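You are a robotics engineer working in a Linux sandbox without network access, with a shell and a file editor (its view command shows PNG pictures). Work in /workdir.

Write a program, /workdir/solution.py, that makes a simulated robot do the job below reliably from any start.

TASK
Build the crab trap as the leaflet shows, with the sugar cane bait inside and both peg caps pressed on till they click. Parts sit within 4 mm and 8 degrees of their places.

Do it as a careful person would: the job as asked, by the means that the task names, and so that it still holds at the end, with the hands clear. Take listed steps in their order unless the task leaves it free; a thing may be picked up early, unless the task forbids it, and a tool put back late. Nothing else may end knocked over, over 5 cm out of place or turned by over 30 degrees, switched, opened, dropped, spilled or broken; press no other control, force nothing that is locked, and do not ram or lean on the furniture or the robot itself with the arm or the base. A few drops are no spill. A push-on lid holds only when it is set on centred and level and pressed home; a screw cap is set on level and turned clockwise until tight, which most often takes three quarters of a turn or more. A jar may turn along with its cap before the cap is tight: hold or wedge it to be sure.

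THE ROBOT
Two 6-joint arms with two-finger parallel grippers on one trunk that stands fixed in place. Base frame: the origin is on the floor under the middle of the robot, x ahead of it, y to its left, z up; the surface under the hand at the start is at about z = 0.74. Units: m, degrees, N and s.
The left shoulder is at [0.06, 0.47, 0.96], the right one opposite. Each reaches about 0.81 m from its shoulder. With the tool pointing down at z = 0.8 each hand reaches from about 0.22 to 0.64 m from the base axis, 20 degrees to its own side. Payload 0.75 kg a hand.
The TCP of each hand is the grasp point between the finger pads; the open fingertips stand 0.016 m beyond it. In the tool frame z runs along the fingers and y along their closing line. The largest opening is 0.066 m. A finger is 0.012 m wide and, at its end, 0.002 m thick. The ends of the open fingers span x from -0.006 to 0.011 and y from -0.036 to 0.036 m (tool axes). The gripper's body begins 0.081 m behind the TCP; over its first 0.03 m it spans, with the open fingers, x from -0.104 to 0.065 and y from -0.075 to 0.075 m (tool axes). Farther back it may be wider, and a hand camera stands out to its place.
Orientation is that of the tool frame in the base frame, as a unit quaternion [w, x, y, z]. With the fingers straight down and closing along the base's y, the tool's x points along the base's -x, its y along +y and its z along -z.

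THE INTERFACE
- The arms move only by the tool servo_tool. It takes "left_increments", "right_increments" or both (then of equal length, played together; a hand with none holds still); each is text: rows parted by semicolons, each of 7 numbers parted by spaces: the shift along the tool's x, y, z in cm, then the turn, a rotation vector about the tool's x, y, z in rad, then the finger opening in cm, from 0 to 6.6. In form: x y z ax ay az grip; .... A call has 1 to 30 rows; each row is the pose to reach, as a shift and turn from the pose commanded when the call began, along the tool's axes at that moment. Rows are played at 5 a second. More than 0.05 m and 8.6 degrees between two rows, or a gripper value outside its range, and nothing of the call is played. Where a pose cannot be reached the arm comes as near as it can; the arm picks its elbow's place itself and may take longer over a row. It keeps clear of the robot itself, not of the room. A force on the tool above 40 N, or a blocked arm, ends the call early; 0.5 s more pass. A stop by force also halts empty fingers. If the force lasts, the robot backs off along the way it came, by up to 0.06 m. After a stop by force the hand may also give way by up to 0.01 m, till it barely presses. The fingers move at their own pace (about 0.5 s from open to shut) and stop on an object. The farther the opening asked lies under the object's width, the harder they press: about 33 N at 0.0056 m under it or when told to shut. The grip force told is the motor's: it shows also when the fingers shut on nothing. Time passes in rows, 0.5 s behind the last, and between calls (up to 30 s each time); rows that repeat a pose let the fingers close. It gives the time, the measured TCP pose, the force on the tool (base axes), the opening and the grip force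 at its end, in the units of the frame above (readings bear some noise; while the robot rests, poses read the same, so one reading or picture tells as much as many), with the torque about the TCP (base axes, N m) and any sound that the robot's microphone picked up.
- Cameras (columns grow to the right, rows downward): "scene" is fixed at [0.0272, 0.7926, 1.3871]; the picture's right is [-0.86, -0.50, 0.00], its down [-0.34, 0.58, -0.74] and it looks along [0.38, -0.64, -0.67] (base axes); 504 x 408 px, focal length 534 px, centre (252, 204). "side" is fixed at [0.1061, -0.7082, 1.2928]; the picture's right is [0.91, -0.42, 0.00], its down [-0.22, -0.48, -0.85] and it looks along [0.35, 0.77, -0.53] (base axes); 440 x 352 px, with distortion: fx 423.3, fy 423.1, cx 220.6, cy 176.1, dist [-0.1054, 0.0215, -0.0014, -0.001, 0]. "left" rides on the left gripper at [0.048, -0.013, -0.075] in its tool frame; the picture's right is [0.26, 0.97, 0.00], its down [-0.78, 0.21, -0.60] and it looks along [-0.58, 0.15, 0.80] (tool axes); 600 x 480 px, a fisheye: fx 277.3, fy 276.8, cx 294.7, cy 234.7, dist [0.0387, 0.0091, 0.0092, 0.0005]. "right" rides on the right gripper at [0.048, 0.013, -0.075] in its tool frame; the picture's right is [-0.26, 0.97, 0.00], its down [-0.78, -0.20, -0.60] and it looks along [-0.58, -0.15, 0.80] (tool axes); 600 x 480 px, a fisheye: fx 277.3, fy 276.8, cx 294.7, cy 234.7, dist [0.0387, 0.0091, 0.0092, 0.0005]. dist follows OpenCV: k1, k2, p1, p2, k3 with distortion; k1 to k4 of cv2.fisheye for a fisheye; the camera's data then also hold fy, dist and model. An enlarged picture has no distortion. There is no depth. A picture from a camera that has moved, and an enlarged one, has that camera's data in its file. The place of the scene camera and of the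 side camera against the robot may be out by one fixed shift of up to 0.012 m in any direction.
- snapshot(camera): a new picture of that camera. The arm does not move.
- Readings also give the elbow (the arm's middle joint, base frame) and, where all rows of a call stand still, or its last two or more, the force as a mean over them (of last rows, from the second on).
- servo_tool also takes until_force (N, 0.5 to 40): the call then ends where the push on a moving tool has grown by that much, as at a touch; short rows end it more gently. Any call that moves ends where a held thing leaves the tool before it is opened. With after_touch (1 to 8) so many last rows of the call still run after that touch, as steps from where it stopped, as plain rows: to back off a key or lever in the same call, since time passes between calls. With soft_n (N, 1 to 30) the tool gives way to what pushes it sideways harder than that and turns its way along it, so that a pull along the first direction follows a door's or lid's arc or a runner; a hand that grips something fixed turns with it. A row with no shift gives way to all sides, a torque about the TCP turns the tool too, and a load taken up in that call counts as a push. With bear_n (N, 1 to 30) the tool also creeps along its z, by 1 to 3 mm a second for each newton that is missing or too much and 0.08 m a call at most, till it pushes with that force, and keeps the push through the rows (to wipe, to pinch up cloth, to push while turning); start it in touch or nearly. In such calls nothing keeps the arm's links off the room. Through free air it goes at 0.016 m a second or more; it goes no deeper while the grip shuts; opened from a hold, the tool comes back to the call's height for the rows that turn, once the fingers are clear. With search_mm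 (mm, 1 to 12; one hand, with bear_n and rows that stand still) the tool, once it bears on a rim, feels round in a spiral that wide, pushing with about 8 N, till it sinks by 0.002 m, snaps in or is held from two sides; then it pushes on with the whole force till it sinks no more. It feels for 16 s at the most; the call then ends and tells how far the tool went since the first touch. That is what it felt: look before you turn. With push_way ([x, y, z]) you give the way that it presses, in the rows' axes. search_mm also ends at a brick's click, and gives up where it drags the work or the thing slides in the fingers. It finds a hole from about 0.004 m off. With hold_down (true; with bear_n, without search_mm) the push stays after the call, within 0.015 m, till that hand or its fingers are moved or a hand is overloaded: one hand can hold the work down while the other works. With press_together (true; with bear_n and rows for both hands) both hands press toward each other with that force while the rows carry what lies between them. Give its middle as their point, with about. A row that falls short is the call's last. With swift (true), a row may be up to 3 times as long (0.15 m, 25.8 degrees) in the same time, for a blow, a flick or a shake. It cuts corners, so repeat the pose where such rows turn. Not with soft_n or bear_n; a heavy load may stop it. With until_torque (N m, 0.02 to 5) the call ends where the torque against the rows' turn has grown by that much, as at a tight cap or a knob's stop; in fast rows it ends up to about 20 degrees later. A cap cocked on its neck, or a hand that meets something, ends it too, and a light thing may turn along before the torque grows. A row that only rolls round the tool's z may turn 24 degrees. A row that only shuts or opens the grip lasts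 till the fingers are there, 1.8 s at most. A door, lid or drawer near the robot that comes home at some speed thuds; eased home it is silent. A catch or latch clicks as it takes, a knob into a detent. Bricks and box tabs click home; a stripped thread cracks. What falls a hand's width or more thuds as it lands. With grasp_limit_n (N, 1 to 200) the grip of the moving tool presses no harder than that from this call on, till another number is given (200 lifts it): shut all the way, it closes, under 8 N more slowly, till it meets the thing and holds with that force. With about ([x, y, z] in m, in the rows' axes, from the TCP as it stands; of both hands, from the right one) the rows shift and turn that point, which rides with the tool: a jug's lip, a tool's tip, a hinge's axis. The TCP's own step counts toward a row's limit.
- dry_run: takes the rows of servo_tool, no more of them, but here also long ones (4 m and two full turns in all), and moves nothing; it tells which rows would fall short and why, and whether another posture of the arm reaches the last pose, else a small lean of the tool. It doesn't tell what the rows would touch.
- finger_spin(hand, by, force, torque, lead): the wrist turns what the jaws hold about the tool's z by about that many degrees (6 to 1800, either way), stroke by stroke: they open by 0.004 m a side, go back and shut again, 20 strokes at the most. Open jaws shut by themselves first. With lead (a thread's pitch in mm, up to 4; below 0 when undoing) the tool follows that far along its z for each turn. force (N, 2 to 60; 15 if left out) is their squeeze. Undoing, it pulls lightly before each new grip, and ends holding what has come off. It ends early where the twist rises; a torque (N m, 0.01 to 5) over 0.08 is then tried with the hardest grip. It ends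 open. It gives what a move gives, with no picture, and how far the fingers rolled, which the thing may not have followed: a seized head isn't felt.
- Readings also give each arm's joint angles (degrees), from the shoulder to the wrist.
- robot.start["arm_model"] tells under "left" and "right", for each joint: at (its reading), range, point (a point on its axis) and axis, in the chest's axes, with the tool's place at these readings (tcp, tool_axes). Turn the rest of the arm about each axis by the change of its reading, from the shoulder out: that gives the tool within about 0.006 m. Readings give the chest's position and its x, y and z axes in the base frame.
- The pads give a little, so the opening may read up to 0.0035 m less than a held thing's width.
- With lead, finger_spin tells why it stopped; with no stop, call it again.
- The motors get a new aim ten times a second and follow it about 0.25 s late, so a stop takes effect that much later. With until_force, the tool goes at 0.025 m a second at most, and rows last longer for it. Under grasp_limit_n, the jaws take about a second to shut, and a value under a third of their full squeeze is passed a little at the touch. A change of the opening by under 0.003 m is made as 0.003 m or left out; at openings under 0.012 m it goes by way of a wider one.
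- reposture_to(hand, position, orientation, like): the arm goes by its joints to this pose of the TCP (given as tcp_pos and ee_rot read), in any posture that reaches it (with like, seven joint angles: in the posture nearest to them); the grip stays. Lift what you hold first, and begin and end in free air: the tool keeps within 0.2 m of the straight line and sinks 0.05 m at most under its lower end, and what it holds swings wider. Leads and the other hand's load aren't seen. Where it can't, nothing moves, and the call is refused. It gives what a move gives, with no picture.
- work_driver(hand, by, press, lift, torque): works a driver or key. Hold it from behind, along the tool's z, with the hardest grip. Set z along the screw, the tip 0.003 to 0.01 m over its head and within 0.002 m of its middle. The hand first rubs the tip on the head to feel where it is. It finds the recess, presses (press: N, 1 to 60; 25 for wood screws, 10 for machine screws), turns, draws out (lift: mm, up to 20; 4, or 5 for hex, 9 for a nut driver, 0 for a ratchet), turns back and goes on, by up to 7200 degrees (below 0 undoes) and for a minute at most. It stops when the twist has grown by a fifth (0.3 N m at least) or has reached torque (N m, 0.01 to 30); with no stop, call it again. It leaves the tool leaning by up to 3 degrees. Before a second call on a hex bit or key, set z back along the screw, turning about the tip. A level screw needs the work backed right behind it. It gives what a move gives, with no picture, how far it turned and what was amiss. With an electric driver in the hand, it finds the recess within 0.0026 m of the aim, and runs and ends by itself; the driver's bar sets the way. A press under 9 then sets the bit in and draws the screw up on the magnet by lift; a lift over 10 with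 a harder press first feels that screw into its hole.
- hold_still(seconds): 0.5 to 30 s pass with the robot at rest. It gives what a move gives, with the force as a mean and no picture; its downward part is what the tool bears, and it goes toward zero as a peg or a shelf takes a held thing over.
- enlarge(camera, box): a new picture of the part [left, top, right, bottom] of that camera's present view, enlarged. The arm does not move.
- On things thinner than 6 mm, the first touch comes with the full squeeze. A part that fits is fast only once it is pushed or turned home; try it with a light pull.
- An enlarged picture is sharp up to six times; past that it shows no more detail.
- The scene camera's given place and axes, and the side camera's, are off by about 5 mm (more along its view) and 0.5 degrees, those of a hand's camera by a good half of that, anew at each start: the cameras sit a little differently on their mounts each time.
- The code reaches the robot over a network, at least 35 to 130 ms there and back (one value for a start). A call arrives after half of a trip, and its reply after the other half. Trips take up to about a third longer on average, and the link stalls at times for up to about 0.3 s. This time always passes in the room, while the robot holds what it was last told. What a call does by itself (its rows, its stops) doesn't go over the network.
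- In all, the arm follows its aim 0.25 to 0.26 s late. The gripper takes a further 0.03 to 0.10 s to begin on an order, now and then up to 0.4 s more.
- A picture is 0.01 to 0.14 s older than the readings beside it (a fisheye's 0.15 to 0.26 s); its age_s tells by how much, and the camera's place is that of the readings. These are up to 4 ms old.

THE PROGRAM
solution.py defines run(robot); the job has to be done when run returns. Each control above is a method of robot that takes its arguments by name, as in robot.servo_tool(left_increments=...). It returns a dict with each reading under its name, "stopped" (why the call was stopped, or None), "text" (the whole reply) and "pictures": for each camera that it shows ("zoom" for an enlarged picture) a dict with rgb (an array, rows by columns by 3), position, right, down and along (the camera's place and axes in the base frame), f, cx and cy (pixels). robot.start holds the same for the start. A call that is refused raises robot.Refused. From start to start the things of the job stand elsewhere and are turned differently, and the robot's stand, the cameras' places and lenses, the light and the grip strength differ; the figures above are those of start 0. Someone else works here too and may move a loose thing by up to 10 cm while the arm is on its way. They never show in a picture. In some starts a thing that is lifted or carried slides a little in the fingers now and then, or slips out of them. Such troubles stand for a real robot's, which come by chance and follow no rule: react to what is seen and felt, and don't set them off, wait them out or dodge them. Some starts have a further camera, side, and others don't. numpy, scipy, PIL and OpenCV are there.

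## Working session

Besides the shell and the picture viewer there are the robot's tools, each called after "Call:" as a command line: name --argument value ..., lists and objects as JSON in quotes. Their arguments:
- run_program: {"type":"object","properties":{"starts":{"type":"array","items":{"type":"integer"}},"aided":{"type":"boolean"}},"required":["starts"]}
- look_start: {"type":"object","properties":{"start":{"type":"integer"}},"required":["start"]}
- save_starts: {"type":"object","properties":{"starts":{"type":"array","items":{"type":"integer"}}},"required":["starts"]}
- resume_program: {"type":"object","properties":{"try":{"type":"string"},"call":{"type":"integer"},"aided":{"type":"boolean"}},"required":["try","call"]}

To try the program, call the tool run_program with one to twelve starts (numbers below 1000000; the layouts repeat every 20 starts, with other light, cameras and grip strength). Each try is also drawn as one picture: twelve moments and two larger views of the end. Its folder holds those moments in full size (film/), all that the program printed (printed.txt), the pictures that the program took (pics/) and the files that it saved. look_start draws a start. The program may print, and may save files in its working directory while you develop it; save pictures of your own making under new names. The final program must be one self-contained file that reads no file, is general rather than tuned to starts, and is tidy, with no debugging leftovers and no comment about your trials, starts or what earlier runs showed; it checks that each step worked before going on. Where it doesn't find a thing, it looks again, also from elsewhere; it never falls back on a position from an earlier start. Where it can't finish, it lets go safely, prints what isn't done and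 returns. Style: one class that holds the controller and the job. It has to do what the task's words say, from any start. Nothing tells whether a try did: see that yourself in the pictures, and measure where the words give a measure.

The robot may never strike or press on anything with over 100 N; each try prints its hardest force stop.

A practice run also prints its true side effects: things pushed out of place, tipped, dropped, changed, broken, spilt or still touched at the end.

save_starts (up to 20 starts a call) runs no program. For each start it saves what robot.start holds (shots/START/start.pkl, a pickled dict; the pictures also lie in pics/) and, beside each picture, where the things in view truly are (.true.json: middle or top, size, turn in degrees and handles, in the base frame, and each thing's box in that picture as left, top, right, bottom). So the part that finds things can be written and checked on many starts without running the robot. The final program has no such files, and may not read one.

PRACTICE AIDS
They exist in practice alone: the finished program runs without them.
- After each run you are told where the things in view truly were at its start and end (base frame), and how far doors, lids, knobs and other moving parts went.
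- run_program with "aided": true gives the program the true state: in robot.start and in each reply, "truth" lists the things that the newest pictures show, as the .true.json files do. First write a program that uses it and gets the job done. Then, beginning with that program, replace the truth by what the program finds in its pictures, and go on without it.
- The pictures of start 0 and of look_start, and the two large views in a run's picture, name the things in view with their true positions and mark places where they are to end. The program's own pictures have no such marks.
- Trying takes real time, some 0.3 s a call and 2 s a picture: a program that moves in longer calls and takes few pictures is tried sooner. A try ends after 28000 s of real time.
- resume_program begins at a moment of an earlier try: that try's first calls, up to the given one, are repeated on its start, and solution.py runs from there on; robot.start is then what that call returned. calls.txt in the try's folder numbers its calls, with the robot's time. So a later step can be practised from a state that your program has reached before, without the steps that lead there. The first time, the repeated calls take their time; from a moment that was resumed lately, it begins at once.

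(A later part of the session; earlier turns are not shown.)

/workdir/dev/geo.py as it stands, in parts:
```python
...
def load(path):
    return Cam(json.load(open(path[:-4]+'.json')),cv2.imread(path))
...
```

```bash
cd /workdir && cat src/e_motion.py src/f_plan.py
```

```text
    def look(self, arm, *sought):
        """Takes a picture and refines every thing in it; tells of the sought ones what it found."""
        return self.study(self.view(arm), sought)

    def study(self, view, sought=()):
        trap, found = self.trap(), {}
        if len(trap) > 1:
            found[trap[0]] = self.track(view, trap, trap[0] in sought)
        for thing in sorted(self.things, key=lambda thing: -length(thing.shape.size)):
            found.setdefault(thing, self.track(view, [thing], thing in sought and thing not in found))
        self.note("look", view)
        return [found[thing] for thing in sought]

    # ---- Moving ----

    @staticmethod
    def commanded(arm, q):
        """The pose to command for these true joint angles, given the joints' sag and friction."""
        frames = joint_frames(arm.hand, q)
        elbow, hand = (apply(inverse(frames[0]), point)[0]
                       for point in (frames[2][:3, 3], apply(frames[5], (0, 0, 80))))
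        sag = np.array([0, 0.00195 * hand + 0.0012 * elbow, 0.00195 * (hand - elbow), 0, 0, 0])
        friction = (0.29, 0.22, 0.2, 0.14, 0.15, 0.3) + 0.42 * abs(sag)
        return tool_pose(arm.hand, q - arm.offsets - sag + friction * arm.slide)

    def anchor(self, arm):
        """Holds the tool where it is, in free air, by a command whose pose is known."""
        if not arm.anchored:
            arm.command = self.commanded(arm, arm.q + arm.offsets)
            rotation = np.roll(Rotation.from_matrix(arm.command[:3, :3]).as_quat(), 1)
            self.read(self.robot.reposture_to(
                hand=arm.hand, position=(arm.command[:3, 3] / 1000).tolist(),
                orientation=rotation.tolist()))
            arm.anchored = True

    def send(self, arm, commands, opening=None, **options):
        """Plays commanded poses, at most 30, and gives the reply."""
        arm.opening = arm.opening if opening is None else float(np.clip(opening, 0, 66))
        rows = []
        for step in inverse(arm.command) @ np.array(commands):
            row = np.r_[difference(step, shift()) * (0.1, 0.1, 0.1, 1, 1, 1), arm.opening / 10]
            rows.append(" ".join(f"{value:.5f}" for value in row))
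        reply = self.robot.servo_tool(**{arm.hand + "_increments": "; ".join(rows)}, **options)
        self.read(reply)
        arm.command = commands[-1]
        self.note("send", arm, commands, options)
        if reply["stopped"] or options:
            arm.command, arm.anchored = tool_pose(arm.hand, arm.q), False
        return reply

    def follow(self, arm, path, opening=None, rest=0):
        """Leads the joints along true joint angles, a row each, against their friction."""
        commands, last = [arm.command], arm.q + arm.offsets
        for q in path:
            push = np.clip((q - last) / 0.12, -1, 1)
            arm.slide, last = push + (1 - abs(push)) * 0.7 * arm.slide, q
            goal = self.commanded(arm, q)
            step = difference(goal, commands[-1])
            parts = int(max(length(step[:3]) / 48, length(step[3:]) / 0.146)) + 1
            commands += list(between(commands[-1], goal, parts + 1)[1:])
        commands = commands[1:] + commands[-1:] * rest
        for first in range(0, len(commands), 30):
            stopped = self.send(arm, commands[first:first + 30], opening)["stopped"]
            if stopped:
                raise Trouble(f"the {arm.hand} arm was stopped: {stopped}")

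    @staticmethod
    def paced(arm, path, pace):
        """A dense joint path cut into rows of at most pace mm, the last ones shorter."""
        poses = tool_pose(arm.hand, path)
        turns = Rotation.from_matrix(poses[1:, :3, :3] @ np.swapaxes(poses[:-1, :3, :3], 1, 2))
        rows = np.maximum(length(np.diff(poses[:, :3, 3], axis=0)) / pace, turns.magnitude() / 0.13)
        rows = np.r_[0, np.cumsum(rows + 1e-9)]
        ease = min(1.0, rows[-1] / 3)
        marks = np.linspace(0, rows[-1] - ease, int(rows[-1] - ease) + 2)[1:]
        marks = np.r_[marks, rows[-1] - ease / 3, rows[-1]] if ease > 0.5 else np.r_[rows[-1]]
        return np.stack([np.interp(marks, rows, angles) for angles in path.T], axis=1)

    def angles(self, arm, poses):
        """True joint angles that bring the tool to these poses."""
        q = joint_angles(arm.hand, poses @ inverse(arm.tool.pose))
        if np.isnan(q).any():
            raise Trouble(f"the {arm.hand} arm does not reach there")
        return q

    def glide(self, arm, goal, pace=15.0, opening=None, rest=0):
        """Moves the tool straight to a pose."""
        path = self.angles(arm, between(self.where(arm.tool), goal, 12))
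        self.follow(arm, self.paced(arm, path, pace), opening, rest)

    def settle(self, arm, goal, across=1.5, height=2.0, tries=4):
        """Corrects the tool's place until it is near enough to a pose."""
        for _ in range(tries):
            error = difference(goal, self.where(arm.tool))
            if length(error[:2]) < across and abs(error[2]) < height:
                return
            self.follow(arm, [self.angles(arm, goal)])

    def grip(self, arm, opening, rest=1):
        self.send(arm, [arm.command] * (1 + rest), opening)

    def surroundings(self):
        """The robot's stand, the table and what else must be kept off."""
        found = [(shift(), np.array(ROBOT_AND_TABLE))]
        for tray in self.all("tray"):
            found.append((tray.pose, np.array(NEIGHBOURS)))
            for (y0, z0), (y1, z1), x0, x1 in STANDS:
                slope = turn("x", np.degrees(np.arctan2(z1 - z0, y1 - y0)))
                found.append((tray.pose @ shift(0, y0, z0) @ slope,
                              np.array([(x0, x1, 0, np.hypot(y1 - y0, z1 - z0), -3, 3)])))
        return found

    def all(self, kind):
        return [thing for thing in self.things if thing.kind == kind]

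    def solids(self, things):
        return [(self.where(thing), thing.shape.bounds) for thing in things]

    def obstacles(self, *without):
        return self.surroundings() + self.solids(t for t in self.things if t not in without)

    def raised(self, arm, pose, height):
        """Joint angles with the tool at this height, drawn toward the shoulder as far as needed."""
        inward = unit((SHOULDERS[arm.hand] - pose[:3, 3]) * (1, 1, 0))
        lifted = [shift(*inward[:2] * pull, max(0, height - pose[2, 3])) @ pose
                  for pull in range(0, 200, 10)]
        q = joint_angles(arm.hand, np.array(lifted))
        return q[np.argmax(q[:, 2] > 24)]

    def travel(self, arm, goal, opening=None, rest=2):
        """Takes the tool to a pose by a way that keeps it and its load off everything."""
        self.anchor(arm)
        start, first, last = self.where(arm.tool), arm.q + arm.offsets, self.angles(arm, goal)
        balls = hand_balls(max(arm.width, opening or 0))
        if arm.held:
            load = arm.held.shape.balls
            balls = np.vstack([balls, np.c_[apply(arm.held.pose, load[:, :3]), load[:, 3]]])
        obstacles = self.obstacles(arm.held)
        ends = clearance(np.array([start, goal]), balls, obstacles)
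        best = (-np.inf, None)
        for attempt in range(60):
            vias = []
            if attempt:
                height = min(start[2, 3], goal[2, 3]) + 40 * (1 + (attempt - 1) % 6)
                aside = self.random.normal(0, 40, (2, 2)) * (attempt > 6)
                vias = [self.raised(arm, shift(*offset) @ end, height)
                        for end, offset in zip((start, goal), aside)]
            corners = np.array([first, *vias, last])
            if np.isnan(corners).any():
                continue
            path = np.vstack([np.linspace(a, b, 14) for a, b in zip(corners, corners[1:])])
            poses = tool_pose(arm.hand, path)
            gone = np.r_[0, np.cumsum(length(np.diff(poses[:, :3, 3], axis=0)))]
            wanted = np.minimum(28, np.minimum(ends[0] + 0.2 * np.maximum(gone - 25, 0),
                                               ends[1] + 0.2 * np.maximum(gone[-1] - gone - 25, 0)))
            margin = (clearance(poses, balls, obstacles) - wanted).min()
            if margin > best[0]:
                best = (margin, corners)
            if margin > -3:
                break
        self.note("travel", arm, attempt, best[0], ends)
        if best[0] < -15:
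            raise Trouble(f"the {arm.hand} arm has no free way")
        legs = [self.paced(arm, np.linspace(a, b, 14), 34.0) for a, b in zip(best[1], best[1][1:])]
        self.follow(arm, np.vstack(legs), opening, rest)

    def make_way(self, arm):
        """Parks the other arm at its own side."""
        for other in self.arms:
            park = shift(*SHOULDERS[other.hand] + (230, 0, 120)) @ DOWN
            if other is not arm and length(difference(park, self.where(other.tool))[:3]) > 60:
                self.travel(other, park, rest=0)

    # ---- Planning ----

    def grips(self, thing):
        """Ways to hold a thing: poses of the tool in its axes, to take it and once it is lifted."""
        places = GRIPS[thing.kind][1]
        spins = {"frame": range(0, 360, 90)}.get(thing.kind, (0, 180))
        tilts, leans = range(-45, 46, 5), (0,)
        if thing.kind in ROUND:
            spins, tilts = range(0, 360, 15), range(-45, 46, 15)
        if thing.kind in ("grille", "door"):
            leans = range(-24, 25, 8)
        table = np.array([(*place, spin, tilt, lean) for place, spin, tilt, lean
                          in itertools.product(places, spins, tilts, leans)], float)
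        base = turn("z", table[:, 3]) @ DOWN
        base[:, :3, 3] = table[:, :3]
        finger = turn("y", table[:, 4]) @ shift(*-PAD)
        cost = ((table[:, 4] + 5) / 18) ** 2 + (table[:, 5] / 5) ** 2
        if thing.kind == "board":
            to_camera = -table[:, 0] * np.cos(np.radians(table[:, 3]))
            cost += ((to_camera + table[:, 4] - 58) / 35) ** 2
        elif thing.kind != "frame":
            cost += (table[:, 0] / 20) ** 2 + (table[:, 2].max() - table[:, 2]) / 30
        return SimpleNamespace(taking=base @ turn("x", table[:, 5]) @ finger, holding=base @ finger,
                               tilt=table[:, 4], cost=cost)

    @staticmethod
    def strain(arm, poses, *lifts):
        """A cost for working at these poses and as much above them; infinite out of reach."""
        q = np.array([joint_angles(arm.hand, shift(z=lift) @ poses) for lift in lifts])
        cost = (np.maximum(45 - q[..., 2], 0) / 14) ** 2 + (q[..., 5] / 150) ** 2
        return np.where(reachable(q), cost, np.inf).max(0)

    @staticmethod
    def crowding(gaps, least=1.0):
        """A cost for working with so little room."""
        return np.where(gaps > least, 3 * np.exp(-np.maximum(gaps, 0) / 6), np.inf)

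    def taking_costs(self, thing, grips, without=()):
        """For each arm, the cost of taking a thing by each grip where it now stands."""
        pose, width = self.where(thing), GRIPS[thing.kind][0]
        tools = pose @ grips.taking
        strains = np.array([self.strain(arm, tools, 0, 28) for arm in self.arms])
        some = np.isfinite(strains).any(0)
        balls, obstacles = hand_balls(width + 18), self.obstacles(thing, *without)
        gaps = np.minimum.reduce([
            clearance(tools[some], balls, obstacles),
            clearance(shift(z=25) @ tools[some], balls, obstacles),
            clearance(tools[some], balls, self.solids([thing])) + 3])
        strains[:, some] += self.crowding(gaps) + grips.cost[some]
        return strains

    def ways(self, kind, seats, built, without=()):
        """Every way to take a loose part of this kind and to hold it at one of the seats."""
        found = []
        for thing in self.all(kind):
            if thing.fitted or thing in without:
                continue
            grips = self.grips(thing)
            for arm, costs in zip(self.arms, self.taking_costs(thing, grips, without)):
                order = np.argsort(costs)[:np.isfinite(costs).sum()]
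                spins = (0,) if kind in ("roof", "lever") else (0, 180)
                if kind in ROUND:
                    order = order[np.unique(grips.tilt[order], return_index=True)[1]]
                    spins = range(0, 360, 15)
                for index, seat, spin in itertools.product(order[:120], seats, spins):
                    found.append(SimpleNamespace(
                        arm=arm, thing=thing, grip=grips.taking[index], hold=grips.holding[index],
                        seat=seat @ turn("z", spin), cost=costs[index]))
        if found:
            tools = np.array([way.seat @ way.hold for way in found])
            room = self.crowding(clearance(tools, hand_balls(GRIPS[kind][0] + 8), built))
            for way, tool, extra in zip(found, tools, room):
                way.tool, way.cost = tool, way.cost + extra + 0.7 * (kind == "board" and tool[0, 0] < 0)
        return sorted((way for way in found if np.isfinite(way.cost)), key=lambda way: way.cost)

    def fitting_costs(self, ways, lead, frames):
        """The whole cost of each way with the frame at each of these poses."""
        costs = np.full((len(frames), len(ways)), np.inf)
        for arm in self.arms:
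            own = [i for i, way in enumerate(ways) if way.arm is arm]
            if own:
                tools = frames[:, None] @ np.array([ways[i].tool for i in own])
                costs[:, own] = self.strain(arm, tools, 0, lead + 22) + [ways[i].cost for i in own]
        return costs

    def trap(self):
        """The frame and the parts that are in it."""
        return self.all("frame") + [thing for thing in self.things if thing.fitted]

    def free_seats(self, kind):
        taken = [thing.seat[:3, 3] for thing in self.all(kind) if thing.fitted]
        return [seat for seat in SEATS[kind]
                if all(length(seat[:3, 3] - place) > 5 for place in taken)]

    def best_way(self, kind):
        """The best way to fit a part with the frame where it is, or None."""
        frame = self.all("frame")[0].pose
        built = [(inverse(frame) @ pose, boxes) for pose, boxes in self.solids(self.trap())]
        ways, lead = self.ways(kind, self.free_seats(kind), built), GATES[kind][0].rim
        if not ways:
            return None
        costs = self.fitting_costs(ways, lead, frame[None])[0]
        for thing in self.all(kind):
            own = [i for i, way in enumerate(ways) if way.thing is thing and np.isfinite(costs[i])]
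            if own:
                tools = frame @ np.array([ways[i].tool for i in own])
                balls, obstacles = hand_balls(GRIPS[kind][0] + 8), self.obstacles(thing, *self.trap())
                costs[own] += self.crowding(np.minimum.reduce(
                    [clearance(shift(z=lift) @ tools, balls, obstacles)
                     for lift in (0, lead / 2, lead + 22)]), 4.0)
        best = ways[np.argmin(costs)]
        best.cost = costs.min()
        return best if np.isfinite(best.cost) else None
```

```bash
cd /workdir && cat src/g_frame.py src/h_hand.py src/y_run.py
```

```text
    # ---- Sliding the frame within reach ----

    def bench_gaps(self, things):
        """A function that tells how far points are from these things and the bench's limits."""
        tray, cell, corner = self.all("tray")[0].pose, 2.0, np.array([-500.0, -200.0])
        free = np.zeros((250, 700), np.uint8)
        rows = (np.array([BENCH_FRONT - 25, BENCH_BACK]) - corner[1]) / cell
        free[int(rows[0]):int(rows[1]), 1:-1] = 1
        for pose, boxes in self.solids(things) + [(tray, np.array(NEIGHBOURS))]:
            for box in boxes:
                points = apply(inverse(tray) @ pose, list(itertools.product(*box.reshape(3, 2))))
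                hull = cv2.convexHull(np.int32(np.round((points[:, :2] - corner) / cell)))
                cv2.fillConvexPoly(free, hull, 0)
        distance = cv2.distanceTransform(free, cv2.DIST_L2, 5) * cell
        return lambda points: pixel_values(
            distance, (apply(inverse(tray), points)[..., :2] - corner) / cell)

    def outlook(self, steps, frames):
        """For each step, what it would cost with the frame at each of these poses."""
        frame = self.all("frame")[0]
        built = [(inverse(frame.pose) @ pose, boxes) for pose, boxes in self.solids(self.trap())]
        used, filled, costs = self.trap(), [], []
        for kind in steps:
            seat = next(seat for seat in self.free_seats(kind)
                        if not any(seat is other for other in filled))
            ways = self.ways(kind, [seat], built, used)
            ways = [way for arm in self.arms for way in self.varied(w for w in ways if w.arm is arm)]
            if ways:
                table = self.fitting_costs(ways, GATES[kind][0].rim, frames)
                tools = frames @ np.array([way.tool for way in ways])[table.argmin(1)]
                room = clearance(tools, BODY_BALLS, self.surroundings())
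                costs.append(table.min(1) + np.minimum(self.crowding(room, 6.0), 6))
                used.append(ways[0].thing)
            else:
                costs.append(np.zeros(len(frames)))
            filled.append(seat)
            built.append((seat, self.shapes[kind].bounds))
        return np.array(costs)

    @staticmethod
    def varied(ways):
        """The cheapest of each group of ways that bring the wrist to about the same place."""
        groups = {}
        for way in ways:
            wrist = np.round(apply(way.tool, (0, 0, -WRIST_TO_TCP)) / 25)
            groups.setdefault((*wrist, round(heading(way.tool) / 60)), way)
        return list(groups.values())[:90]

    def frame_routes(self, steps):
        """Routes to better places for the frame, the most promising first."""
        frame = self.all("frame")[0]
        x, y, yaw = np.meshgrid(*[np.arange(-18, 19) * 12.0] * 2, np.arange(45) * 8.0, indexing="ij")
        poses = turn("z", heading(frame.pose) + yaw.ravel())
        poses[:, :3, 3] = frame.pose[:3, 3] + np.c_[x.ravel(), y.ravel(), np.zeros(x.size)]
        start = np.ravel_multi_index((18, 18, 0), x.shape)
        loose = [thing for thing in self.things if thing is not frame and not thing.fitted]
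        small = [thing for thing in loose if thing.kind in SMALL]
        gaps = self.bench_gaps([thing for thing in loose if thing.kind not in SMALL])
        rim = box_edges((-125, 125, -60, 60, 0, 0), 18.0)[0]
        rim = np.unique(rim, axis=0)
        room = np.concatenate([gaps(apply(some, rim)).min(1) for some in np.array_split(poses, 30)])
        free = room >= min(9, room[start])
        toll = 1 + 4 * np.exp(-room / 10)
        for thing in small:
            toll += 12 * (self.frame_gap(poses, thing) < 14)
        index = np.arange(x.size).reshape(x.shape)
        links = []
        for step in itertools.product((-1, 0, 1), repeat=3):
            first, second = index.ravel(), np.roll(index, step, (0, 1, 2)).ravel()
            usable = free[first] & free[second] & (length(poses[first, :3, 3] - poses[second, :3, 3]) < 20)
            links.append(np.c_[first, second, (toll[first] + toll[second]) / 2 * length(step)][usable])
        first, second, weight = np.vstack(links).T
        graph = csr_matrix((weight, (first.astype(int), second.astype(int))), (x.size,) * 2)
        effort, before = dijkstra(graph, indices=start, return_predecessors=True)
        goals = np.flatnonzero(np.isfinite(effort) & (room > 14) & (np.indices(x.shape).sum(0).ravel() % 3 == 0))
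        costs = self.outlook(steps, poses[goals])
        total = costs[0] + np.minimum(costs[1:], 14).sum(0) + 0.08 * effort[goals]
        for goal in goals[np.argsort(total)[:min(25, np.isfinite(total).sum())]]:
            route = [goal]
            while route[-1] != start:
                route.append(before[route[-1]])
            yield poses[route[::-1]]

    def frame_gap(self, poses, thing):
        """How far a small thing stands from the frame at each of these poses."""
        middle = apply(inverse(poses), apply(self.where(thing), thing.shape.middle))
        radius = length((self.where(thing)[:2, :3] * thing.shape.size).ravel()) / 2
        return length(np.maximum(abs(middle[:, :2]) - (125, 60), 0)) - radius

    def best_drag(self, route):
        """The arm and grip that take the frame farthest along a route, and how many poses far."""
        frame = self.all("frame")[0]
        grips = self.grips(frame)
        best = (np.inf, None)
        obstacles = self.obstacles(*self.trap())
        for arm, costs in zip(self.arms, self.taking_costs(frame, grips)):
            for index in np.argsort(costs)[:min(60, np.isfinite(costs).sum())]:
                tools = route @ grips.taking[index]
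                along = self.strain(arm, tools, 0, 28)
                along += self.crowding(clearance(tools, hand_balls(42), obstacles), 8.0)
                spin = joint_angles(arm.hand, tools)[:, 5]
                count = np.argmin(np.r_[np.isfinite(along) & (abs(np.diff(spin, prepend=spin[0])) < 90), False])
                if count > 1:
                    cost = costs[index] + 0.3 * along[:count].max() + (count < len(route)) * 8 - 2 * count
                    if cost < best[0]:
                        best = (cost, (arm, grips.taking[index], count))
        return best[1]

    def drag(self, arm, grip, route):
        """Takes the frame by a post and slides it along a route."""
        frame = self.all("frame")[0]
        self.close_on(arm, frame, grip)
        hold = inverse(frame.pose) @ self.where(arm.tool)
        path = self.angles(arm, route @ hold)
        path[1:-1] = (path[:-2] + path[1:-1] + path[2:]) / 3
        self.follow(arm, self.paced(arm, path, 7.0))
        for _ in range(2):
            lag = difference(route[-1] @ hold, self.where(arm.tool)) * (1, 1, 0, 0, 0, 1)
            if length(lag[:2]) > 4:
                self.follow(arm, [self.angles(arm, twisted(route[-1] @ hold, 0.8 * lag))])
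        self.let_go(arm, frame)
        self.attach(frame, None, level(self.where(arm.tool) @ inverse(hold), TABLE), (4, 4, 0.05, 0.02, 0.02, 2.5))
        self.withdraw(arm, 50)
        self.confirm(arm, frame)

    def slide_frame(self, steps):
        """Slides the frame to where the next step, and as many as may be, can be done."""
        frame = self.all("frame")[0]
        start = frame.pose
        for route in self.frame_routes(steps):
            frame.pose = route[-1]
            way = self.best_way(steps[0])
            frame.pose = start
            if way and (len(route) == 1 or self.best_drag(route)):
                break
        else:
            raise Trouble("there is no place for the frame within reach")
        self.note("route", len(route), route[-1][:2, 3], heading(route[-1]))
        for thing in self.things:
            if thing.kind in SMALL and not thing.fitted and self.frame_gap(route, thing)[1:].min(initial=99) < 8:
                self.set_aside(thing, route)
        while len(route) > 1:
            route[0] = frame.pose
            choice = self.best_drag(route)
            if choice is None:
                raise Trouble("no hand can slide the frame on")
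            arm, grip, count = choice
            self.drag(arm, grip, route[:count])
            route = route[count - 1:]


    # ---- Handling ----

    def confirm(self, arm, thing):
        """Looks, and makes sure that the thing is where it is thought to be."""
        if not self.look(arm, thing)[0]:
            raise Trouble(f"the {thing.kind} is not where it was")

    def close_on(self, arm, thing, grip):
        """Brings the open fingers round a thing and shuts them on it."""
        width, pose = GRIPS[thing.kind][0], self.where(thing) @ grip
        self.make_way(arm)
        self.travel(arm, shift(z=self.headroom(arm, pose, 55)) @ pose, width + 26)
        self.doubt(thing, (2, 2, 0, 0, 0, 1))
        self.confirm(arm, thing)
        self.glide(arm, self.where(thing) @ grip, 10, width + 18)
        self.confirm(arm, thing)
        self.settle(arm, self.where(thing) @ grip)
        self.grip(arm, 0, 3)
        if abs(arm.width - width) > 3:
            raise Trouble(f"the fingers did not shut on the {thing.kind}")

    def headroom(self, arm, pose, wanted):
        """How far, up to the wanted height, the tool can rise straight from a pose."""
        lifts = np.linspace(wanted, min(wanted, 10), 10)
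        q = joint_angles(arm.hand, np.array([shift(z=lift) @ pose for lift in lifts]))
        return lifts[np.argmax(np.r_[q[:-1, 2] > 22, True])]

    def withdraw(self, arm, height):
        """Lifts the tool straight up."""
        pose = self.where(arm.tool)
        self.glide(arm, shift(z=self.headroom(arm, pose, height)) @ pose, 10, rest=2)

    def take(self, way):
        """Picks a part up. The pads centre it and square it up; the rest stays as it was seen."""
        arm, thing = way.arm, way.thing
        self.close_on(arm, thing, way.grip)
        found = inverse(way.grip) @ inverse(self.where(thing)) @ self.where(arm.tool)
        twist = difference(inverse(shift(*-PAD) @ found @ shift(*PAD)), shift())
        self.note("took", twist)
        pose = twisted(shift(*PAD), twist * (1, 0, 1, 0, 1, 0)) @ shift(*-PAD) @ inverse(way.hold)
        arm.held = thing
        self.attach(thing, arm.tool, pose, (0.7, 0.15, 0.7, 0.4, 0.5, 0.3), PAD)
        self.withdraw(arm, 36)

    def let_go(self, arm, thing):
        """Takes the load off the tool and opens the fingers."""
        arm.slide = np.zeros(6)
        self.follow(arm, [arm.q + arm.offsets])
        self.grip(arm, GRIPS[thing.kind][0] + 12, 2)
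        arm.held = None

    # ---- Fitting ----

    def target(self, way, gate):
        """The frame's axes, shifted by as much as the gate's host is off its own seat."""
        point, pose = way.seat[:3, 3] + (gate.x, 0, gate.rim), self.all("frame")[0].pose
        for host in self.all(gate.host):
            pose = pose @ shift(*apply(host.pose @ inverse(host.seat), point) - point)
        return pose

    def offset(self, way, gate):
        """How far the part's point that meets a gate is from its seat, in the frame's axes."""
        point = way.seat[:3, 3] + (gate.x, 0, 0)
        placed = inverse(self.target(way, gate)) @ self.where(way.thing)
        return apply(placed @ inverse(way.seat), point) - point

    def aim(self, way, gate, height):
        """The tool's pose that holds the part on its way in, at this height above its seat."""
        aside = np.interp(height, *DETOURS.get(way.thing.kind, ((0,), (0,))))
        return self.target(way, gate) @ shift(aside, 0, height) @ way.seat @ inverse(way.thing.pose)

    def swayed(self, way, gate, height, sway):
        """That pose with the part swung aside at the gate, by the wrist alone."""
        tool = self.aim(way, gate, height)
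        base = self.target(way, gate) @ shift(*way.seat[:3, 3] + (0, 0, height))
        wrist = apply(tool, (0, 0, -WRIST_TO_TCP))
        lever, sway = apply(base, (gate.x, 0, 0)) - wrist, base[:3, :2] @ sway
        axis = unit(apply(base, (gate.pivot, 0, 0)) - wrist if gate.pivot else np.cross(lever, sway))
        angle = sway @ sway / (np.cross(axis, lever) @ sway + 1e-9)
        return twisted(shift(*wrist), np.r_[0, 0, 0, axis * angle]) @ shift(*-wrist) @ tool

    def rub(self, way, gate):
        """Lowers the part through a gate, lightly and from side to side, until the hand sinks."""
        height = min(self.offset(way, gate)[2], gate.rim + 3)
        for sway in gate.sways:
            now = self.offset(way, gate)[2]
            if now < gate.rim - 5:
                return
            height = max(height - 1.3, now - 3.5)
            self.follow(way.arm, [self.angles(way.arm, self.swayed(way, gate, height, sway))])
            self.note("rub", way, gate, height - gate.rim, sway)

    def watch(self, way, touched):
        """Looks at the held part and the trap, which a touch may have shifted."""
        frame, share = self.all("frame")[0], 1.0 if touched else 0.2
        hosts = [host for gate in GATES[way.thing.kind] for host in self.all(gate.host)]
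        if way.arm.width < GRIPS[way.thing.kind][0] - 4:
            raise Trouble(f"the {way.thing.kind} slipped out of the fingers")
        self.doubt(way.thing, share * np.array((0.3, 0.05, 0.3, 0.1, 2, 0.1)), pivot=PAD)
        self.doubt(frame, share * np.array((1, 1, 0, 0, 0, 0.5)))
        for host in hosts:
            self.doubt(host, share * np.full(6, 0.3))
        self.look(way.arm, way.thing, frame, *hosts)
        self.note("off", way)

    def passed(self, way, gate):
        x, y, z = self.offset(way, gate)
        return z < gate.rim - 3 and abs(x) < 5 and abs(y) < 3

    def lower(self, way, gate, height, pace):
        """Lowers the part along its way in."""
        heights = np.linspace(self.offset(way, gate)[2], height, 12)[1:]
        poses = np.array([self.where(way.arm.tool)] + [self.aim(way, gate, h) for h in heights])
        self.follow(way.arm, self.paced(way.arm, self.angles(way.arm, poses), pace))

    def thread(self, way):
        """Leads the held part through its gates, with a look before and after each."""
        arm, gates, touched = way.arm, GATES[way.thing.kind], False
        self.travel(arm, self.aim(way, gates[0], gates[0].rim + 22))
        for _ in range(14):
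            self.watch(way, touched)
            gate = next((gate for gate in gates if not self.passed(way, gate)), None)
            if gate is None:
                return
            gap = self.offset(way, gate)[2] - gate.rim
            touched = 2 < gap < 14 and not touched
            if touched:
                self.lower(way, gate, gate.rim + 4, 2)
                self.settle(arm, self.aim(way, gate, gate.rim + 4), 0.8, tries=3)
                self.rub(way, gate)
                continue
            if gap < 6:
                self.withdraw(arm, 7 - gap)
            self.lower(way, gate, gate.rim + 9, 4)
        raise Trouble(f"the {way.thing.kind} does not go in")

    def sink(self, way):
        """Lowers a threaded part until it is seated or goes no farther."""
        gate, before = GATES[way.thing.kind][-1], np.inf
        while 0.8 < (now := self.offset(way, gate)[2]) < before - 1:
            self.lower(way, gate, now - 30 if now > 36 else -1.5, 5)
            before = now

    def press(self, way):
        """Presses a cap ever harder, toward the inside of the frame's foot, until it clicks."""
        arm, frame = way.arm, self.all("frame")[0].pose
        q, point = arm.q + arm.offsets, self.where(way.thing)[:3, 3]
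        push = unit(apply(frame, way.seat[:3, 3] * (0.9, 0.8, 0)) - point)
        bend = np.degrees(push @ jacobian(arm.hand, q, point)[:3] / 1000 / JOINT_STIFFNESS)
        arm.slide = np.clip(10 * bend, -1, 1)
        for force in range(6, 43, 6):
            reply = self.send(arm, [self.commanded(arm, q + force * bend)] * 2)
            self.note("press", way, force, force * bend, arm.q + arm.offsets - q)
            if way.clicked() or reply["stopped"]:
                break
        self.send(arm, [self.commanded(arm, q)] * 2)

    def fit_part(self, way):
        arm, thing, frame = way.arm, way.thing, self.all("frame")[0]
        self.take(way)
        self.thread(way)
        count = len(self.sounds)
        way.clicked = lambda: any("snap" in sound for sound in self.sounds[count:])
        self.sink(way)
        if thing.kind == "cap":
            self.press(way)
        self.watch(way, True)
        self.let_go(arm, thing)
        thing.fitted, thing.seat = True, way.seat
        self.attach(thing, frame, way.seat, (0.7, 0.7, 1.0, 0.5, 0.5, 0.5))
        self.doubt(frame, (1, 1, 0, 0, 0, 0.5))
        self.withdraw(arm, 60)
        self.note("placed", way, self.look(arm, frame, thing))

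def run(robot):
    CrabTrapBuilder(robot).build()
```

```bash
cd /workdir && for f in harness.py m5.py smoke.py sum.py replay.py load.py truth.py t_plan.py t_bevel.py mk.sh p.sh; do echo "#### $f"; cat dev/$f; done
```

```text
#### harness.py


# ======== development harness ========
import pickle, time, traceback
np.set_printoptions(suppress=True, linewidth=200, precision=2)
KIND={'trap frame':'frame','trap roof':'roof','lever rest':'rest','trap lever':'lever','trigger stick':'stick','drop door':'door','wire grille':'grille','side board':'board','peg cap':'cap','sugar cane bait':'bait'}
DEG=np.array([1,1,1,57.3,57.3,57.3])
def tpose(t):
    k=KIND[t['name']]; return shift(t['centre'][0]*1000,t['centre'][1]*1000,t['foot_top_z'][0]*1000)@turn('z',t['yaw']+(90 if k in('door','grille') else 0))
def V(a,n=1): return '['+' '.join('%g'%(round(float(x),n)+0.) for x in np.ravel(a))+']'
class Spy:
    def __init__(s,r): s.r=r; s.start=r.start; s.n=0; s.Refused=r.Refused; s.log=[]; s.truth=r.start.get('truth')
    def __getattr__(s,name):
        def call(**kw):
            s.n+=1; out=getattr(s.r,name)(**kw)
            s.log.append((name,kw,{k:({c:{a:b for a,b in p.items() if a!='rgb'} for c,p in v.items()} if k=='pictures' else v) for k,v in out.items()}))
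            if 'truth' in out and name=='snapshot': s.truth=out['truth']
            if out.get('heard') or out.get('stopped'): print('[%d] !'%s.n,name,out.get('heard') or '',out.get('stopped') or '',flush=True)
            return out
        return call
class Dev(CrabTrapBuilder):
    out=[]; verbose=False; dumps=[]
    def say(s,*a): print('[%d]'%s.robot.n,*a,flush=True)
    def true_of(s,t):
        c=apply(s.where(t),t.shape.middle); L=[u for u in s.robot.truth or [] if KIND.get(u['name'])==t.kind]
        if L: u=min(L,key=lambda u:length(np.array(u['centre'])*1000-c)); return np.array(u['centre'])*1000-c,u
    def note(s,tag,*a):
        if tag in('fit','wider'):
            v,g,f=a; t=g[0]; name=('trap' if len(g)>1 else t.kind)
            if f and tag=='wider': s.out.append('(w %d %.2f/%.0f)'%(f.count,f.edges,f.surprise))
            elif f and (t.kind in('frame','fingers') or t is v.arm.held or not s.convincing(f) or f.edges<.68 and t in s.sought): s.out.append('%s %d %.2f/%.1f/%.0f%s'%(name,f.count,f.edges,f.colour,f.surprise,'' if s.convincing(f) else '!!'))
            if f: s.fits.append((s.robot.n,tag,name,t is v.arm.held,f.count,f.edges,f.colour,f.surprise))
        elif tag=='look':
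            v=a[0]; extra=''
            if v.arm.held:
                t=v.arm.held; extra='| slid '+V(difference(shift(*-PAD)@t.pose@inverse(s.hold0)@shift(*PAD),shift())[[0,2,4]]*(1,1,57.3))
                e=s.true_of(t); fe=s.true_of(s.all('frame')[0])
                if e and fe: extra+=' err '+V(s.all('frame')[0].pose[:3,:3].T@(e[0]-fe[0]))
            s.say('LOOK',v.arm.hand[0],' '.join(s.out),extra); s.out.clear()
            im=cv2.resize(np.clip(v.image*1.2,0,255).astype(np.uint8)[:450,:,::-1],None,fx=1.5,fy=1.5,interpolation=cv2.INTER_CUBIC)
            for t in s.things:
                for u in project(v,apply(inverse(s.where(v.arm.camera)),s.outline(v,[t],s.where(t))[0])): cv2.circle(im,tuple((((u+.5)*1.5-.5)*16).astype(int)),10,(0,255,0) if t is v.arm.held else (255,255,0),-1,cv2.LINE_AA,4)
            cv2.imwrite('look_%04d.jpg'%s.robot.n,im)
            s.dumps.append(dict(n=s.robot.n,hand=v.arm.hand,cam=s.where(v.arm.camera),tool=s.where(v.arm.tool),width=v.arm.width,things=[(t.kind,s.where(t),t is v.arm.held) for t in s.things],truth=s.robot.truth))
        elif tag=='send': pass
        elif tag=='travel':
            if a[2]<-3: s.say('  travel',a[0].hand,'try',a[1],'margin %.1f'%a[2],V(a[3]))
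        elif tag=='rub':
            w,g,h,sw=a; s.say('  rub %.1f'%h,V(sw),'at',V(s.offset(w,g)-(0,0,g.rim)),'F',V(s.reply[w.arm.hand+'_force'],0))
        elif tag=='off':
            w=a[0]; s.say('  off',V(difference(inverse(s.all('frame')[0].pose)@s.where(w.thing),w.seat)*DEG))
        elif tag=='placed':
            w=a[0]; e=s.true_of(w.thing); fe=s.true_of(s.all('frame')[0])
            s.say('PLACED',w.thing.kind,a[1],V(difference(w.thing.pose,w.seat)*DEG),'err '+V(e[0]-fe[0]) if e and fe else '','%.0fs'%s.reply['time'])
        elif tag=='press':
            w,f,b,dq=a; s.say('  press',f,'bend',V(b),'moved',V(dq),'F',V(s.reply[w.arm.hand+'_force'],0),V(s.offset(w,GATES['cap'][0])))
        elif tag=='took': s.say('took',V(a[0]*DEG))
        else: s.say(tag.upper(),*[V(x) if isinstance(x,np.ndarray) else '%.2f'%x if isinstance(x,float) else x for x in a])
    fits=[]; sought=()
    def study(s,v,sought=()):
        s.sought=sought; return super().study(v,sought)
    def attach(s,t,parent,pose,*a):
        if parent is not None and any(parent is m.tool for m in s.arms): s.hold0=pose.copy()
        super().attach(t,parent,pose,*a)
    def from_truth(s):
        st=s.robot.start
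        for t in st['truth']:
            if t['name'] in KIND: s.doubt(s.new_thing(KIND[t['name']],tpose(t)),(3,3,.05,.02,.02,2))
        p=s.all('stick')[0].pose[:2,3]
        for k,d in(('tray',(0,0)),('rack',(120,-512))): s.doubt(s.new_thing(k,shift(*(p+d),740)@turn('z',-90)),(3,3,.05,.02,.02,1))
        for a in s.arms:
            v=s.view(a,st['pictures'][a.hand]); s.calibrate_mount(v); s.study(v)
def run(robot):
    b=Dev(Spy(robot)); t0=time.process_time()
    try: main(b)
    except Exception: traceback.print_exc(file=__import__('sys').stdout)
    print('CPU %.0f'%(time.process_time()-t0))
    pickle.dump(b.robot.log,open('calls.pkl','wb')); pickle.dump(b.dumps,open('looks.pkl','wb')); pickle.dump(b.fits,open('fits.pkl','wb')); print('\n'*2500)
#### m5.py
def main(b):
    b.from_truth(); frame=b.all('frame')[0]; b.set_aside=lambda *a:None
    for k,x,y in((1,300,-200),(0,300,90),(0,300,370)):
        b.travel(b.arms[k],shift(x,y,1050)@DOWN); b.look(b.arms[k])
    b.slide_frame(STEPS)
    for i,kind in enumerate(STEPS):
        for attempt in range(3):
            way=b.best_way(kind)
            if way is None or way.cost>12: b.slide_frame(STEPS[i:]); way=b.best_way(kind)
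            b.say('WAY',kind,way.arm.hand,'%.1f'%way.cost,V(way.tool[:3,3],0),V(way.tool[:3,2],2))
            try: b.fit_part(way); break
            except Trouble as e:
                b.say('TROUBLE',e); arm=way.arm
                b.withdraw(arm,60); b.look(arm); b.robot.snapshot(camera='scene')
                for t in b.things:
                    e=b.true_of(t)
                    if e and length(e[0])>4: b.say('  MOVED',t.kind,V(e[0]),e[1])
                e=b.true_of(way.thing)
                if not e or e[1]['tilt']>10 or arm.held and arm.width>5: return
                arm.held=None; b.attach(way.thing,None,tpose(e[1]),(3,3,.05,.02,.02,2))
#### smoke.py
"""Runs solution.py against an ideal robot with frozen pictures, to catch slips of the pen."""
from load import *
import runpy,os
os.makedirs('/tmp/smoke',exist_ok=True); os.chdir('/tmp/smoke')
G=runpy.run_path('/workdir/solution.py'); s=int(sys.argv[1]) if len(sys.argv)>1 else 0
class Fake:
    class Refused(Exception): pass
    def __init__(f):
        f.start=dict(start(s)); f.start['truth']=[t for k,T,t in layout(s) if t]; f.r={k:v for k,v in f.start.items() if k!='pictures'}; f.T={h:CrabTrapBuilder.read_pose(f.r,h) for h in HANDS}
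    def out(f,h):
        T=f.T[h]; a=[m for m in B[0].arms if m.hand==h][0]; q=joint_angles(h,T)
        for _ in range(3): q=q+joint_angles(h,T)-joint_angles(h,B[0].commanded(a,q+a.offsets))
        T=tool_pose(h,q); f.r[h+'_tcp_pos']=T[:3,3]/1000; f.r[h+'_ee_rot']=np.roll(Rotation.from_matrix(T[:3,:3]).as_quat(),1); f.r['stopped']=None; return dict(f.r)
    def reposture_to(f,hand,position,orientation):
        T=shift(*np.array(position)*1000); T[:3,:3]=Rotation.from_quat(np.roll(orientation,-1)).as_matrix(); f.T[hand]=T; return f.out(hand)
    def servo_tool(f,**kw):
        h='left' if 'left_increments' in kw else 'right'; v=np.array(kw[h+'_increments'].split(';')[-1].split(),float)
        f.T[h]=f.T[h]@twisted(shift(),v[:6]*(10,10,10,1,1,1)); f.r[h+'_width']=v[6]/100 if v[6] else W[0]/1000; r=f.out(h)
        if W[0]==21 and kw[h+'_increments'].count(';')==1 and not v[6]: r['heard']='snap'
        return r
    def snapshot(f,camera): return dict(f.r,pictures=f.start['pictures'])
B=[];W=[0]; D=G['Dev']; init=D.__init__; close=D.close_on; track=D.track
def i2(b,r): B.append(b); init(b,r)
def c2(b,arm,t,*a): W[0]=GRIPS[t.kind][0]; return close(b,arm,t,*a)
def t2(b,v,g,*a):
    if b.robot.n==0: return track(b,v,g,*a)
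    if b.robot.n%23==0: b.fit(v,g,b.where(g[0]),b.slack(g[0]))
    return True
D.__init__=i2; D.close_on=c2; D.track=t2
G['run'](Fake())
#### sum.py
import sys,re,glob
"""sum.py RUN [START]: one line a part, and what was unusual"""
for d in sorted(glob.glob('/workdir/runs/%s_start%s'%(sys.argv[1],sys.argv[2] if len(sys.argv)>2 else '*'))):
    print('==',d.split('/')[-1]); L=[l.rstrip() for l in open(d+'/printed.txt') if l.strip()]; line=''; rubs=0; slid=''; tb=False
    def flush():
        global line,rubs
        if line: print(line)
        line=''; rubs=0
    for l in L:
        n=l.split(']')[0][1:]; b=l.split('] ',1)[-1].strip()
        if l.startswith('Traceback'): tb=True
        if tb: flush(); print(l[:160]); continue
        if b.startswith('rub'): rubs+=1; continue
        if rubs: line+=' r%d'%rubs; rubs=0
        if b.startswith('WAY'): flush(); line='%s %s'%(n,' '.join(b.split()[1:4]).replace('left ','l').replace('right ','r')); slid=''
        elif b.startswith('LOOK'):
            m=re.search(r'slid \[(.*?)\]',b)
            if m:
                v=[float(x) for x in m.group(1).split()]; slid=' slid[%s]'%m.group(1) if max(map(abs,v))>3 else ''
            m=re.search(r'(trap|frame) \d+ (0\.[0-5]\d)\S*',b)
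            if m and 'trap' in m.group(0): line+=' {%s %s}'%(n,m.group(0))
        elif b.startswith('press'): line+=' p'+b.split()[1]
        elif b.startswith('PLACED'):
            m=re.match(r'PLACED \w+ \[(.*?)\] \[(.*?)\]( err \[.*?\])?',b); v=[abs(float(x)) for x in m.group(2).split()]
            line+=slid+' ok'+('' if m.group(1)=='True, True' else '(%s)'%m.group(1))+(' [%s]'%m.group(2) if max(v)>2 else '')
            if m.group(3) and max(abs(float(x)) for x in m.group(3)[6:-1].split())>2: line+=m.group(3)
        elif b.startswith('took'):
            if max(abs(float(x)) for x in b[6:-1].split())>2.5: line+=' '+b
        elif b.startswith('off'): pass
        elif b.startswith('! servo_tool snap'): line+=' snap'
        else: flush(); print('  ',l[:170])
    flush()
#### replay.py
from load import *
class R:
    def __init__(s,st): s.start=st
def looks(run):
    """yields (builder with the poses of the look, view, dump)"""
    D=pickle.load(open(f'/workdir/runs/{run}/looks.pkl','rb')); C=pickle.load(open(f'/workdir/runs/{run}/calls.pkl','rb'))
    files=sorted(f for f in glob.glob(f'/workdir/runs/{run}/pics/*.png') if f.endswith(('left.png','right.png')) and '/000_' not in f)
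    snaps=[i+1 for i,c in enumerate(C) if c[0]=='snapshot' and c[1]['camera'] in HANDS]
    b=CrabTrapBuilder(R(start(0)))
    for d in D:
        if d['n'] not in snaps: continue
        f=files[snaps.index(d['n'])]; a=b.arms[HANDS.index(d['hand'])]
        a.pose=d['tool']; a.tool.pose=shift(); a.camera.pose=inverse(d['tool'])@d['cam']; a.width=d['width']
        b.things=[Node(kind=k,parent=None,pose=T,shape=b.shapes[k],held=h,fitted=False) for k,T,h in d['things']]
        yield b,b.view(a,pic(f)),d
#### load.py
import sys,types,glob
sys.path.insert(0,'/workdir/dev')
import numpy as np, cv2, pickle, json, time
np.set_printoptions(suppress=True,linewidth=180,precision=2)
src=''.join(open(f).read() for f in sorted(glob.glob('/workdir/src/[a-y]_*.py')))
open('/tmp/core.py','w').write(src); sys.path.insert(0,'/tmp')
from core import *
import core
from truth import layout,tpose,KIND
from mont import mont
def pic(f):
    d=json.load(open(f[:-4]+'.json')); d={k:np.array(v) if isinstance(v,list) else v for k,v in d.items()}; d['rgb']=cv2.imread(f)[...,::-1].copy(); return d
def start(s): return pickle.load(open(f'/workdir/shots/{s}/start.pkl','rb'))
def draw(b,view,z=1):
    im=cv2.resize(np.clip(view.image*1.2,0,255).astype(np.uint8)[...,::-1],None,fx=z,fy=z,interpolation=cv2.INTER_CUBIC)
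    for t in b.things:
        P,D=b.outline(view,[t],b.where(t))
        for u in project(view,apply(inverse(b.where(view.arm.camera)),P)): cv2.circle(im,tuple((((u+.5)*z-.5)*16).astype(int)),int(9*z**.5),(255,255,0),-1,cv2.LINE_AA,4)
    return im
#### truth.py
import json,glob,sys,numpy as np
sys.path.insert(0,'/workdir/src')
from a_head import *
KIND={'trap frame':'frame','trap roof':'roof','lever rest':'rest','trap lever':'lever','trigger stick':'stick','drop door':'door','wire grille':'grille','side board':'board','peg cap':'cap','sugar cane bait':'bait'}
def tpose(t):
    k=KIND[t['name']]; return shift(t['centre'][0]*1000,t['centre'][1]*1000,t['foot_top_z'][0]*1000)@turn('z',t['yaw']+(90 if k in('door','grille') else 0))
def layout(s):
    d={}
    for f in glob.glob(f'/workdir/shots/{s%20}/pics/*.true.json'):
        j=json.load(open(f)); j=j if isinstance(j,list) else j['things']
        for t in j: d[(t['name'],tuple(t['centre']))]=t
    L=[(KIND[t['name']],tpose(t),t) for t in d.values() if t['name'] in KIND]
    st=[T for k,T,t in L if k=='stick'][0]
    L+=[('tray',shift(st[0,3],st[1,3],740)@turn('z',-90),None),('rack',shift(st[0,3]+120,st[1,3]-512,740)@turn('z',-90),None)]
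    return L
#### t_plan.py
from load import *
class R:
    def __init__(s,st): s.start=st
def world(s):
    b=CrabTrapBuilder(R(start(s)))
    for k,T,t in layout(s):
        if t and t['tilt']>45: T=shift(*T[:2,3],740)
        b.new_thing(k,T)
    return b
if __name__=='__main__':
  for s in map(int,sys.argv[1:]):
    b=world(s); fr=b.all('frame')[0]; out=[]; t0=time.time()
    def drag(arm,grip,route): out.append('DRAG(%s %d->%s %.0f)'%(arm.hand[0],len(route),route[-1][:2,3].round(),heading(route[-1]))); fr.pose=route[-1].copy()
    def aside(t,route): out.append('ASIDE '+t.kind)
    b.drag=drag; b.set_aside=aside
    for i,kind in enumerate(STEPS):
        w=b.best_way(kind)
        if w is None or w.cost>12:
            try: b.slide_frame(STEPS[i:])
            except Trouble as e: out.append(str(e))
            w=b.best_way(kind)
        if w is None: out.append(kind+' NONE'); break
        out.append('%s %s%.1f'%(kind[:3],w.arm.hand[0],w.cost)+('AB'[int(w.tool[0,0]<0)] if kind=='board' else '')); t=w.thing; t.parent=fr; t.pose=t.seat=w.seat; t.fitted=True
    print(s,'%.0fs'%(time.time()-t0),' '.join(out),flush=True)
#### t_bevel.py
from replay import *
import collections
res=collections.defaultdict(list); RS=[(r,i) for i in (1,0) for r in (0,.6,1.2)]
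orig=core.rounded; mode=[1]
def outline(b,view,group,pose):
    P,D=CrabTrapBuilder.outline(b,view,group,pose)
    return P,D
def rnd(edges,bevel,eye):
    P=orig(edges,bevel,eye)
    if not mode[0]:
        points, along, first, second = np.split(edges, 4, axis=1); sight=eye-points
        both = ((sight * first).sum(1) > 0) & ((sight * second).sum(1) > 0)
        P[both]=eye+(0,0,500)
    return P
core.rounded=rnd
for run in sys.argv[1:]:
  for b,v,d in looks(run):
    eye=d['cam'][:3,3]
    for t in b.things:
        if t.kind in ROUND+('board',) or t.kind=='frame' and d['n']%3 or length(apply(t.pose,t.shape.middle)-eye)>200: continue
        L=[u for u in d['truth'] if KIND.get(u['name'])==t.kind]
        if not L: continue
        c=apply(t.pose,t.shape.middle); u=min(L,key=lambda u:length(np.array(u['centre'])*1000-c)); tc=np.array(u['centre'])*1000
        if length(tc-c)>6 or u['tilt']>1 and not t.held: continue
        row=[]; keep=t.shape.bevel; P0=shift(0,0,(tc-c)[2])@t.pose
        for r,mode[0] in RS:
            t.shape.bevel=r; b.search=lambda v,t,p,c:p
            P=P0
            for it in range(2):
                f=b.fit(v,[t],P,b.spread((1.5,1.5,3,.3,.5,.3)))
                if f is None or f.count<30: break
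                P=f.pose
            if f is None or f.count<30: break
            row.append((f.edges*100,(tc-apply(P,t.shape.middle))[2]))
        t.shape.bevel=keep
        if len(row)==len(RS) and max(row)[0]>55: res[t.kind,t.held].append(row)
for k,v in sorted(res.items()): v=np.array(v); print(k,len(v),'e',v[...,0].mean(0).round(0),'b',v[...,1].mean(0).round(1),'sd',v[...,1].std(0).round(1))
#### mk.sh
#!/bin/bash
# mk.sh main.py : solution.py = core + harness + main
cd /workdir; cat src/[a-x]_*.py dev/harness.py "$@" > solution.py; python3 -m py_compile solution.py && wc -l solution.py
#### p.sh
#!/bin/bash
# p.sh run start [from] [to] [width]
grep -v '^$' /workdir/runs/$1_start$2/printed.txt | sed 's/  */ /g; s/\[ /[/g; s/ \]/]/g' | sed -n "${3:-1},${4:-999}p" | cut -c1-${5:-190}
```

```bash
cd /workdir && ls start0/pics pics runs/016_start0 runs/016_start0/pics | head -80; cat shots/1/pics/000_scene.true.json | python3 -c "
import json,sys
j=json.load(sys.stdin); j=j if isinstance(j,list) else j['things']
for t in j: print(t)"
```

```text
pics:
all0.png
all1.png
leaf.png
m.png
m2.png

runs/016_start0:
calls.pkl
calls.txt
film
film.png
look_0000.jpg
look_0005.jpg
look_0007.jpg
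look_0014.jpg
look_0016.jpg
look_0018.jpg
look_0022.jpg
look_0024.jpg
look_0033.jpg
look_0036.jpg
look_0040.jpg
look_0043.jpg
look_0045.jpg
look_0050.jpg
look_0063.jpg
look_0065.jpg
look_0075.jpg
look_0080.jpg
look_0084.jpg
look_0086.jpg
look_0088.jpg
look_0092.jpg
look_0094.jpg
look_0106.jpg
look_0108.jpg
look_0120.jpg
look_0125.jpg
look_0129.jpg
look_0131.jpg
look_0133.jpg
look_0137.jpg
look_0139.jpg
look_0150.jpg
look_0152.jpg
look_0162.jpg
look_0166.jpg
look_0170.jpg
look_0173.jpg
look_0175.jpg
look_0179.jpg
look_0181.jpg
look_0190.jpg
look_0192.jpg
look_0196.jpg
look_0198.jpg
look_0200.jpg
look_0204.jpg
look_0206.jpg
look_0219.jpg
look_0223.jpg
look_0227.jpg
look_0230.jpg
look_0232.jpg
look_0238.jpg
look_0240.jpg
look_0253.jpg
look_0256.jpg
look_0260.jpg
look_0264.jpg
look_0266.jpg
look_0272.jpg
look_0274.jpg
look_0285.jpg
look_0288.jpg
look_0299.jpg
look_0305.jpg
look_0309.jpg
look_0312.jpg
{'name': 'trap frame', 'centre': [0.362, 0.044, 0.806], 'size': [0.25, 0.12, 0.132], 'yaw': 122.0, 'tilt': 0, 'foot_top_z': [0.74, 0.872], 'box': [199, 161, 317, 238]}
{'name': 'sugar cane bait', 'centre': [0.284, 0.323, 0.752], 'size': [0.026, 0.026, 0.04], 'yaw': 96.0, 'tilt': 87, 'foot_top_z': [0.734, 0.77], 'box': [372, 236, 389, 254]}
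{'name': 'side board', 'centre': [0.388, -0.235, 0.785], 'size': [0.213, 0.008, 0.075], 'yaw': -90.0, 'tilt': 0, 'foot_top_z': [0.748, 0.823], 'box': [124, 134, 194, 190]}
{'name': 'side board', 'centre': [0.45, -0.235, 0.785], 'size': [0.213, 0.008, 0.075], 'yaw': -90.0, 'tilt': 0, 'foot_top_z': [0.748, 0.823], 'box': [106, 148, 178, 206]}
{'name': 'wire grille', 'centre': [0.512, -0.177, 0.785], 'size': [0.008, 0.083, 0.075], 'yaw': 0.0, 'tilt': 0, 'foot_top_z': [0.748, 0.823], 'box': [124, 185, 157, 213]}
{'name': 'trap roof', 'centre': [0.49, 0.323, 0.753], 'size': [0.223, 0.12, 0.026], 'yaw': -90.0, 'tilt': 0, 'foot_top_z': [0.74, 0.766], 'box': [274, 270, 403, 380]}
{'name': 'drop door', 'centre': [0.512, -0.293, 0.818], 'size': [0.008, 0.083, 0.14], 'yaw': 0.0, 'tilt': 0, 'foot_top_z': [0.748, 0.888], 'box': [80, 144, 120, 191]}
{'name': 'lever rest', 'centre': [0.353, 0.368, 0.779], 'size': [0.018, 0.028, 0.063], 'yaw': -178.0, 'tilt': 0, 'foot_top_z': [0.748, 0.811], 'box': [381, 259, 403, 283]}
{'name': 'trap lever', 'centre': [0.393, 0.318, 0.764], 'size': [0.209, 0.023, 0.012], 'yaw': -92.0, 'tilt': 0, 'foot_top_z': [0.758, 0.77], 'box': [313, 250, 406, 310]}
{'name': 'trigger stick', 'centre': [0.33, 0.277, 0.807], 'size': [0.022, 0.022, 0.119], 'yaw': -90.0, 'tilt': 0, 'foot_top_z': [0.748, 0.867], 'box': [352, 217, 368, 249]}
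{'name': 'peg cap', 'centre': [0.39, 0.483, 0.75], 'size': [0.021, 0.021, 0.02], 'yaw': 46.0, 'tilt': 0, 'foot_top_z': [0.74, 0.76], 'box': [427, 317, 440, 330]}
{'name': 'peg cap', 'centre': [0.271, 0.211, 0.75], 'size': [0.021, 0.021, 0.02], 'yaw': 172.0, 'tilt': 0, 'foot_top_z': [0.74, 0.76], 'box': [333, 215, 343, 226]}
{'name': 'crab trap leaflet', 'centre': [0.669, 0.257, 0.873], 'size': [0.42, 0.193, 0.265], 'yaw': -90.0, 'tilt': 0, 'foot_top_z': [0.74, 1.005], 'box': [122, 271, 389, 408]}
```

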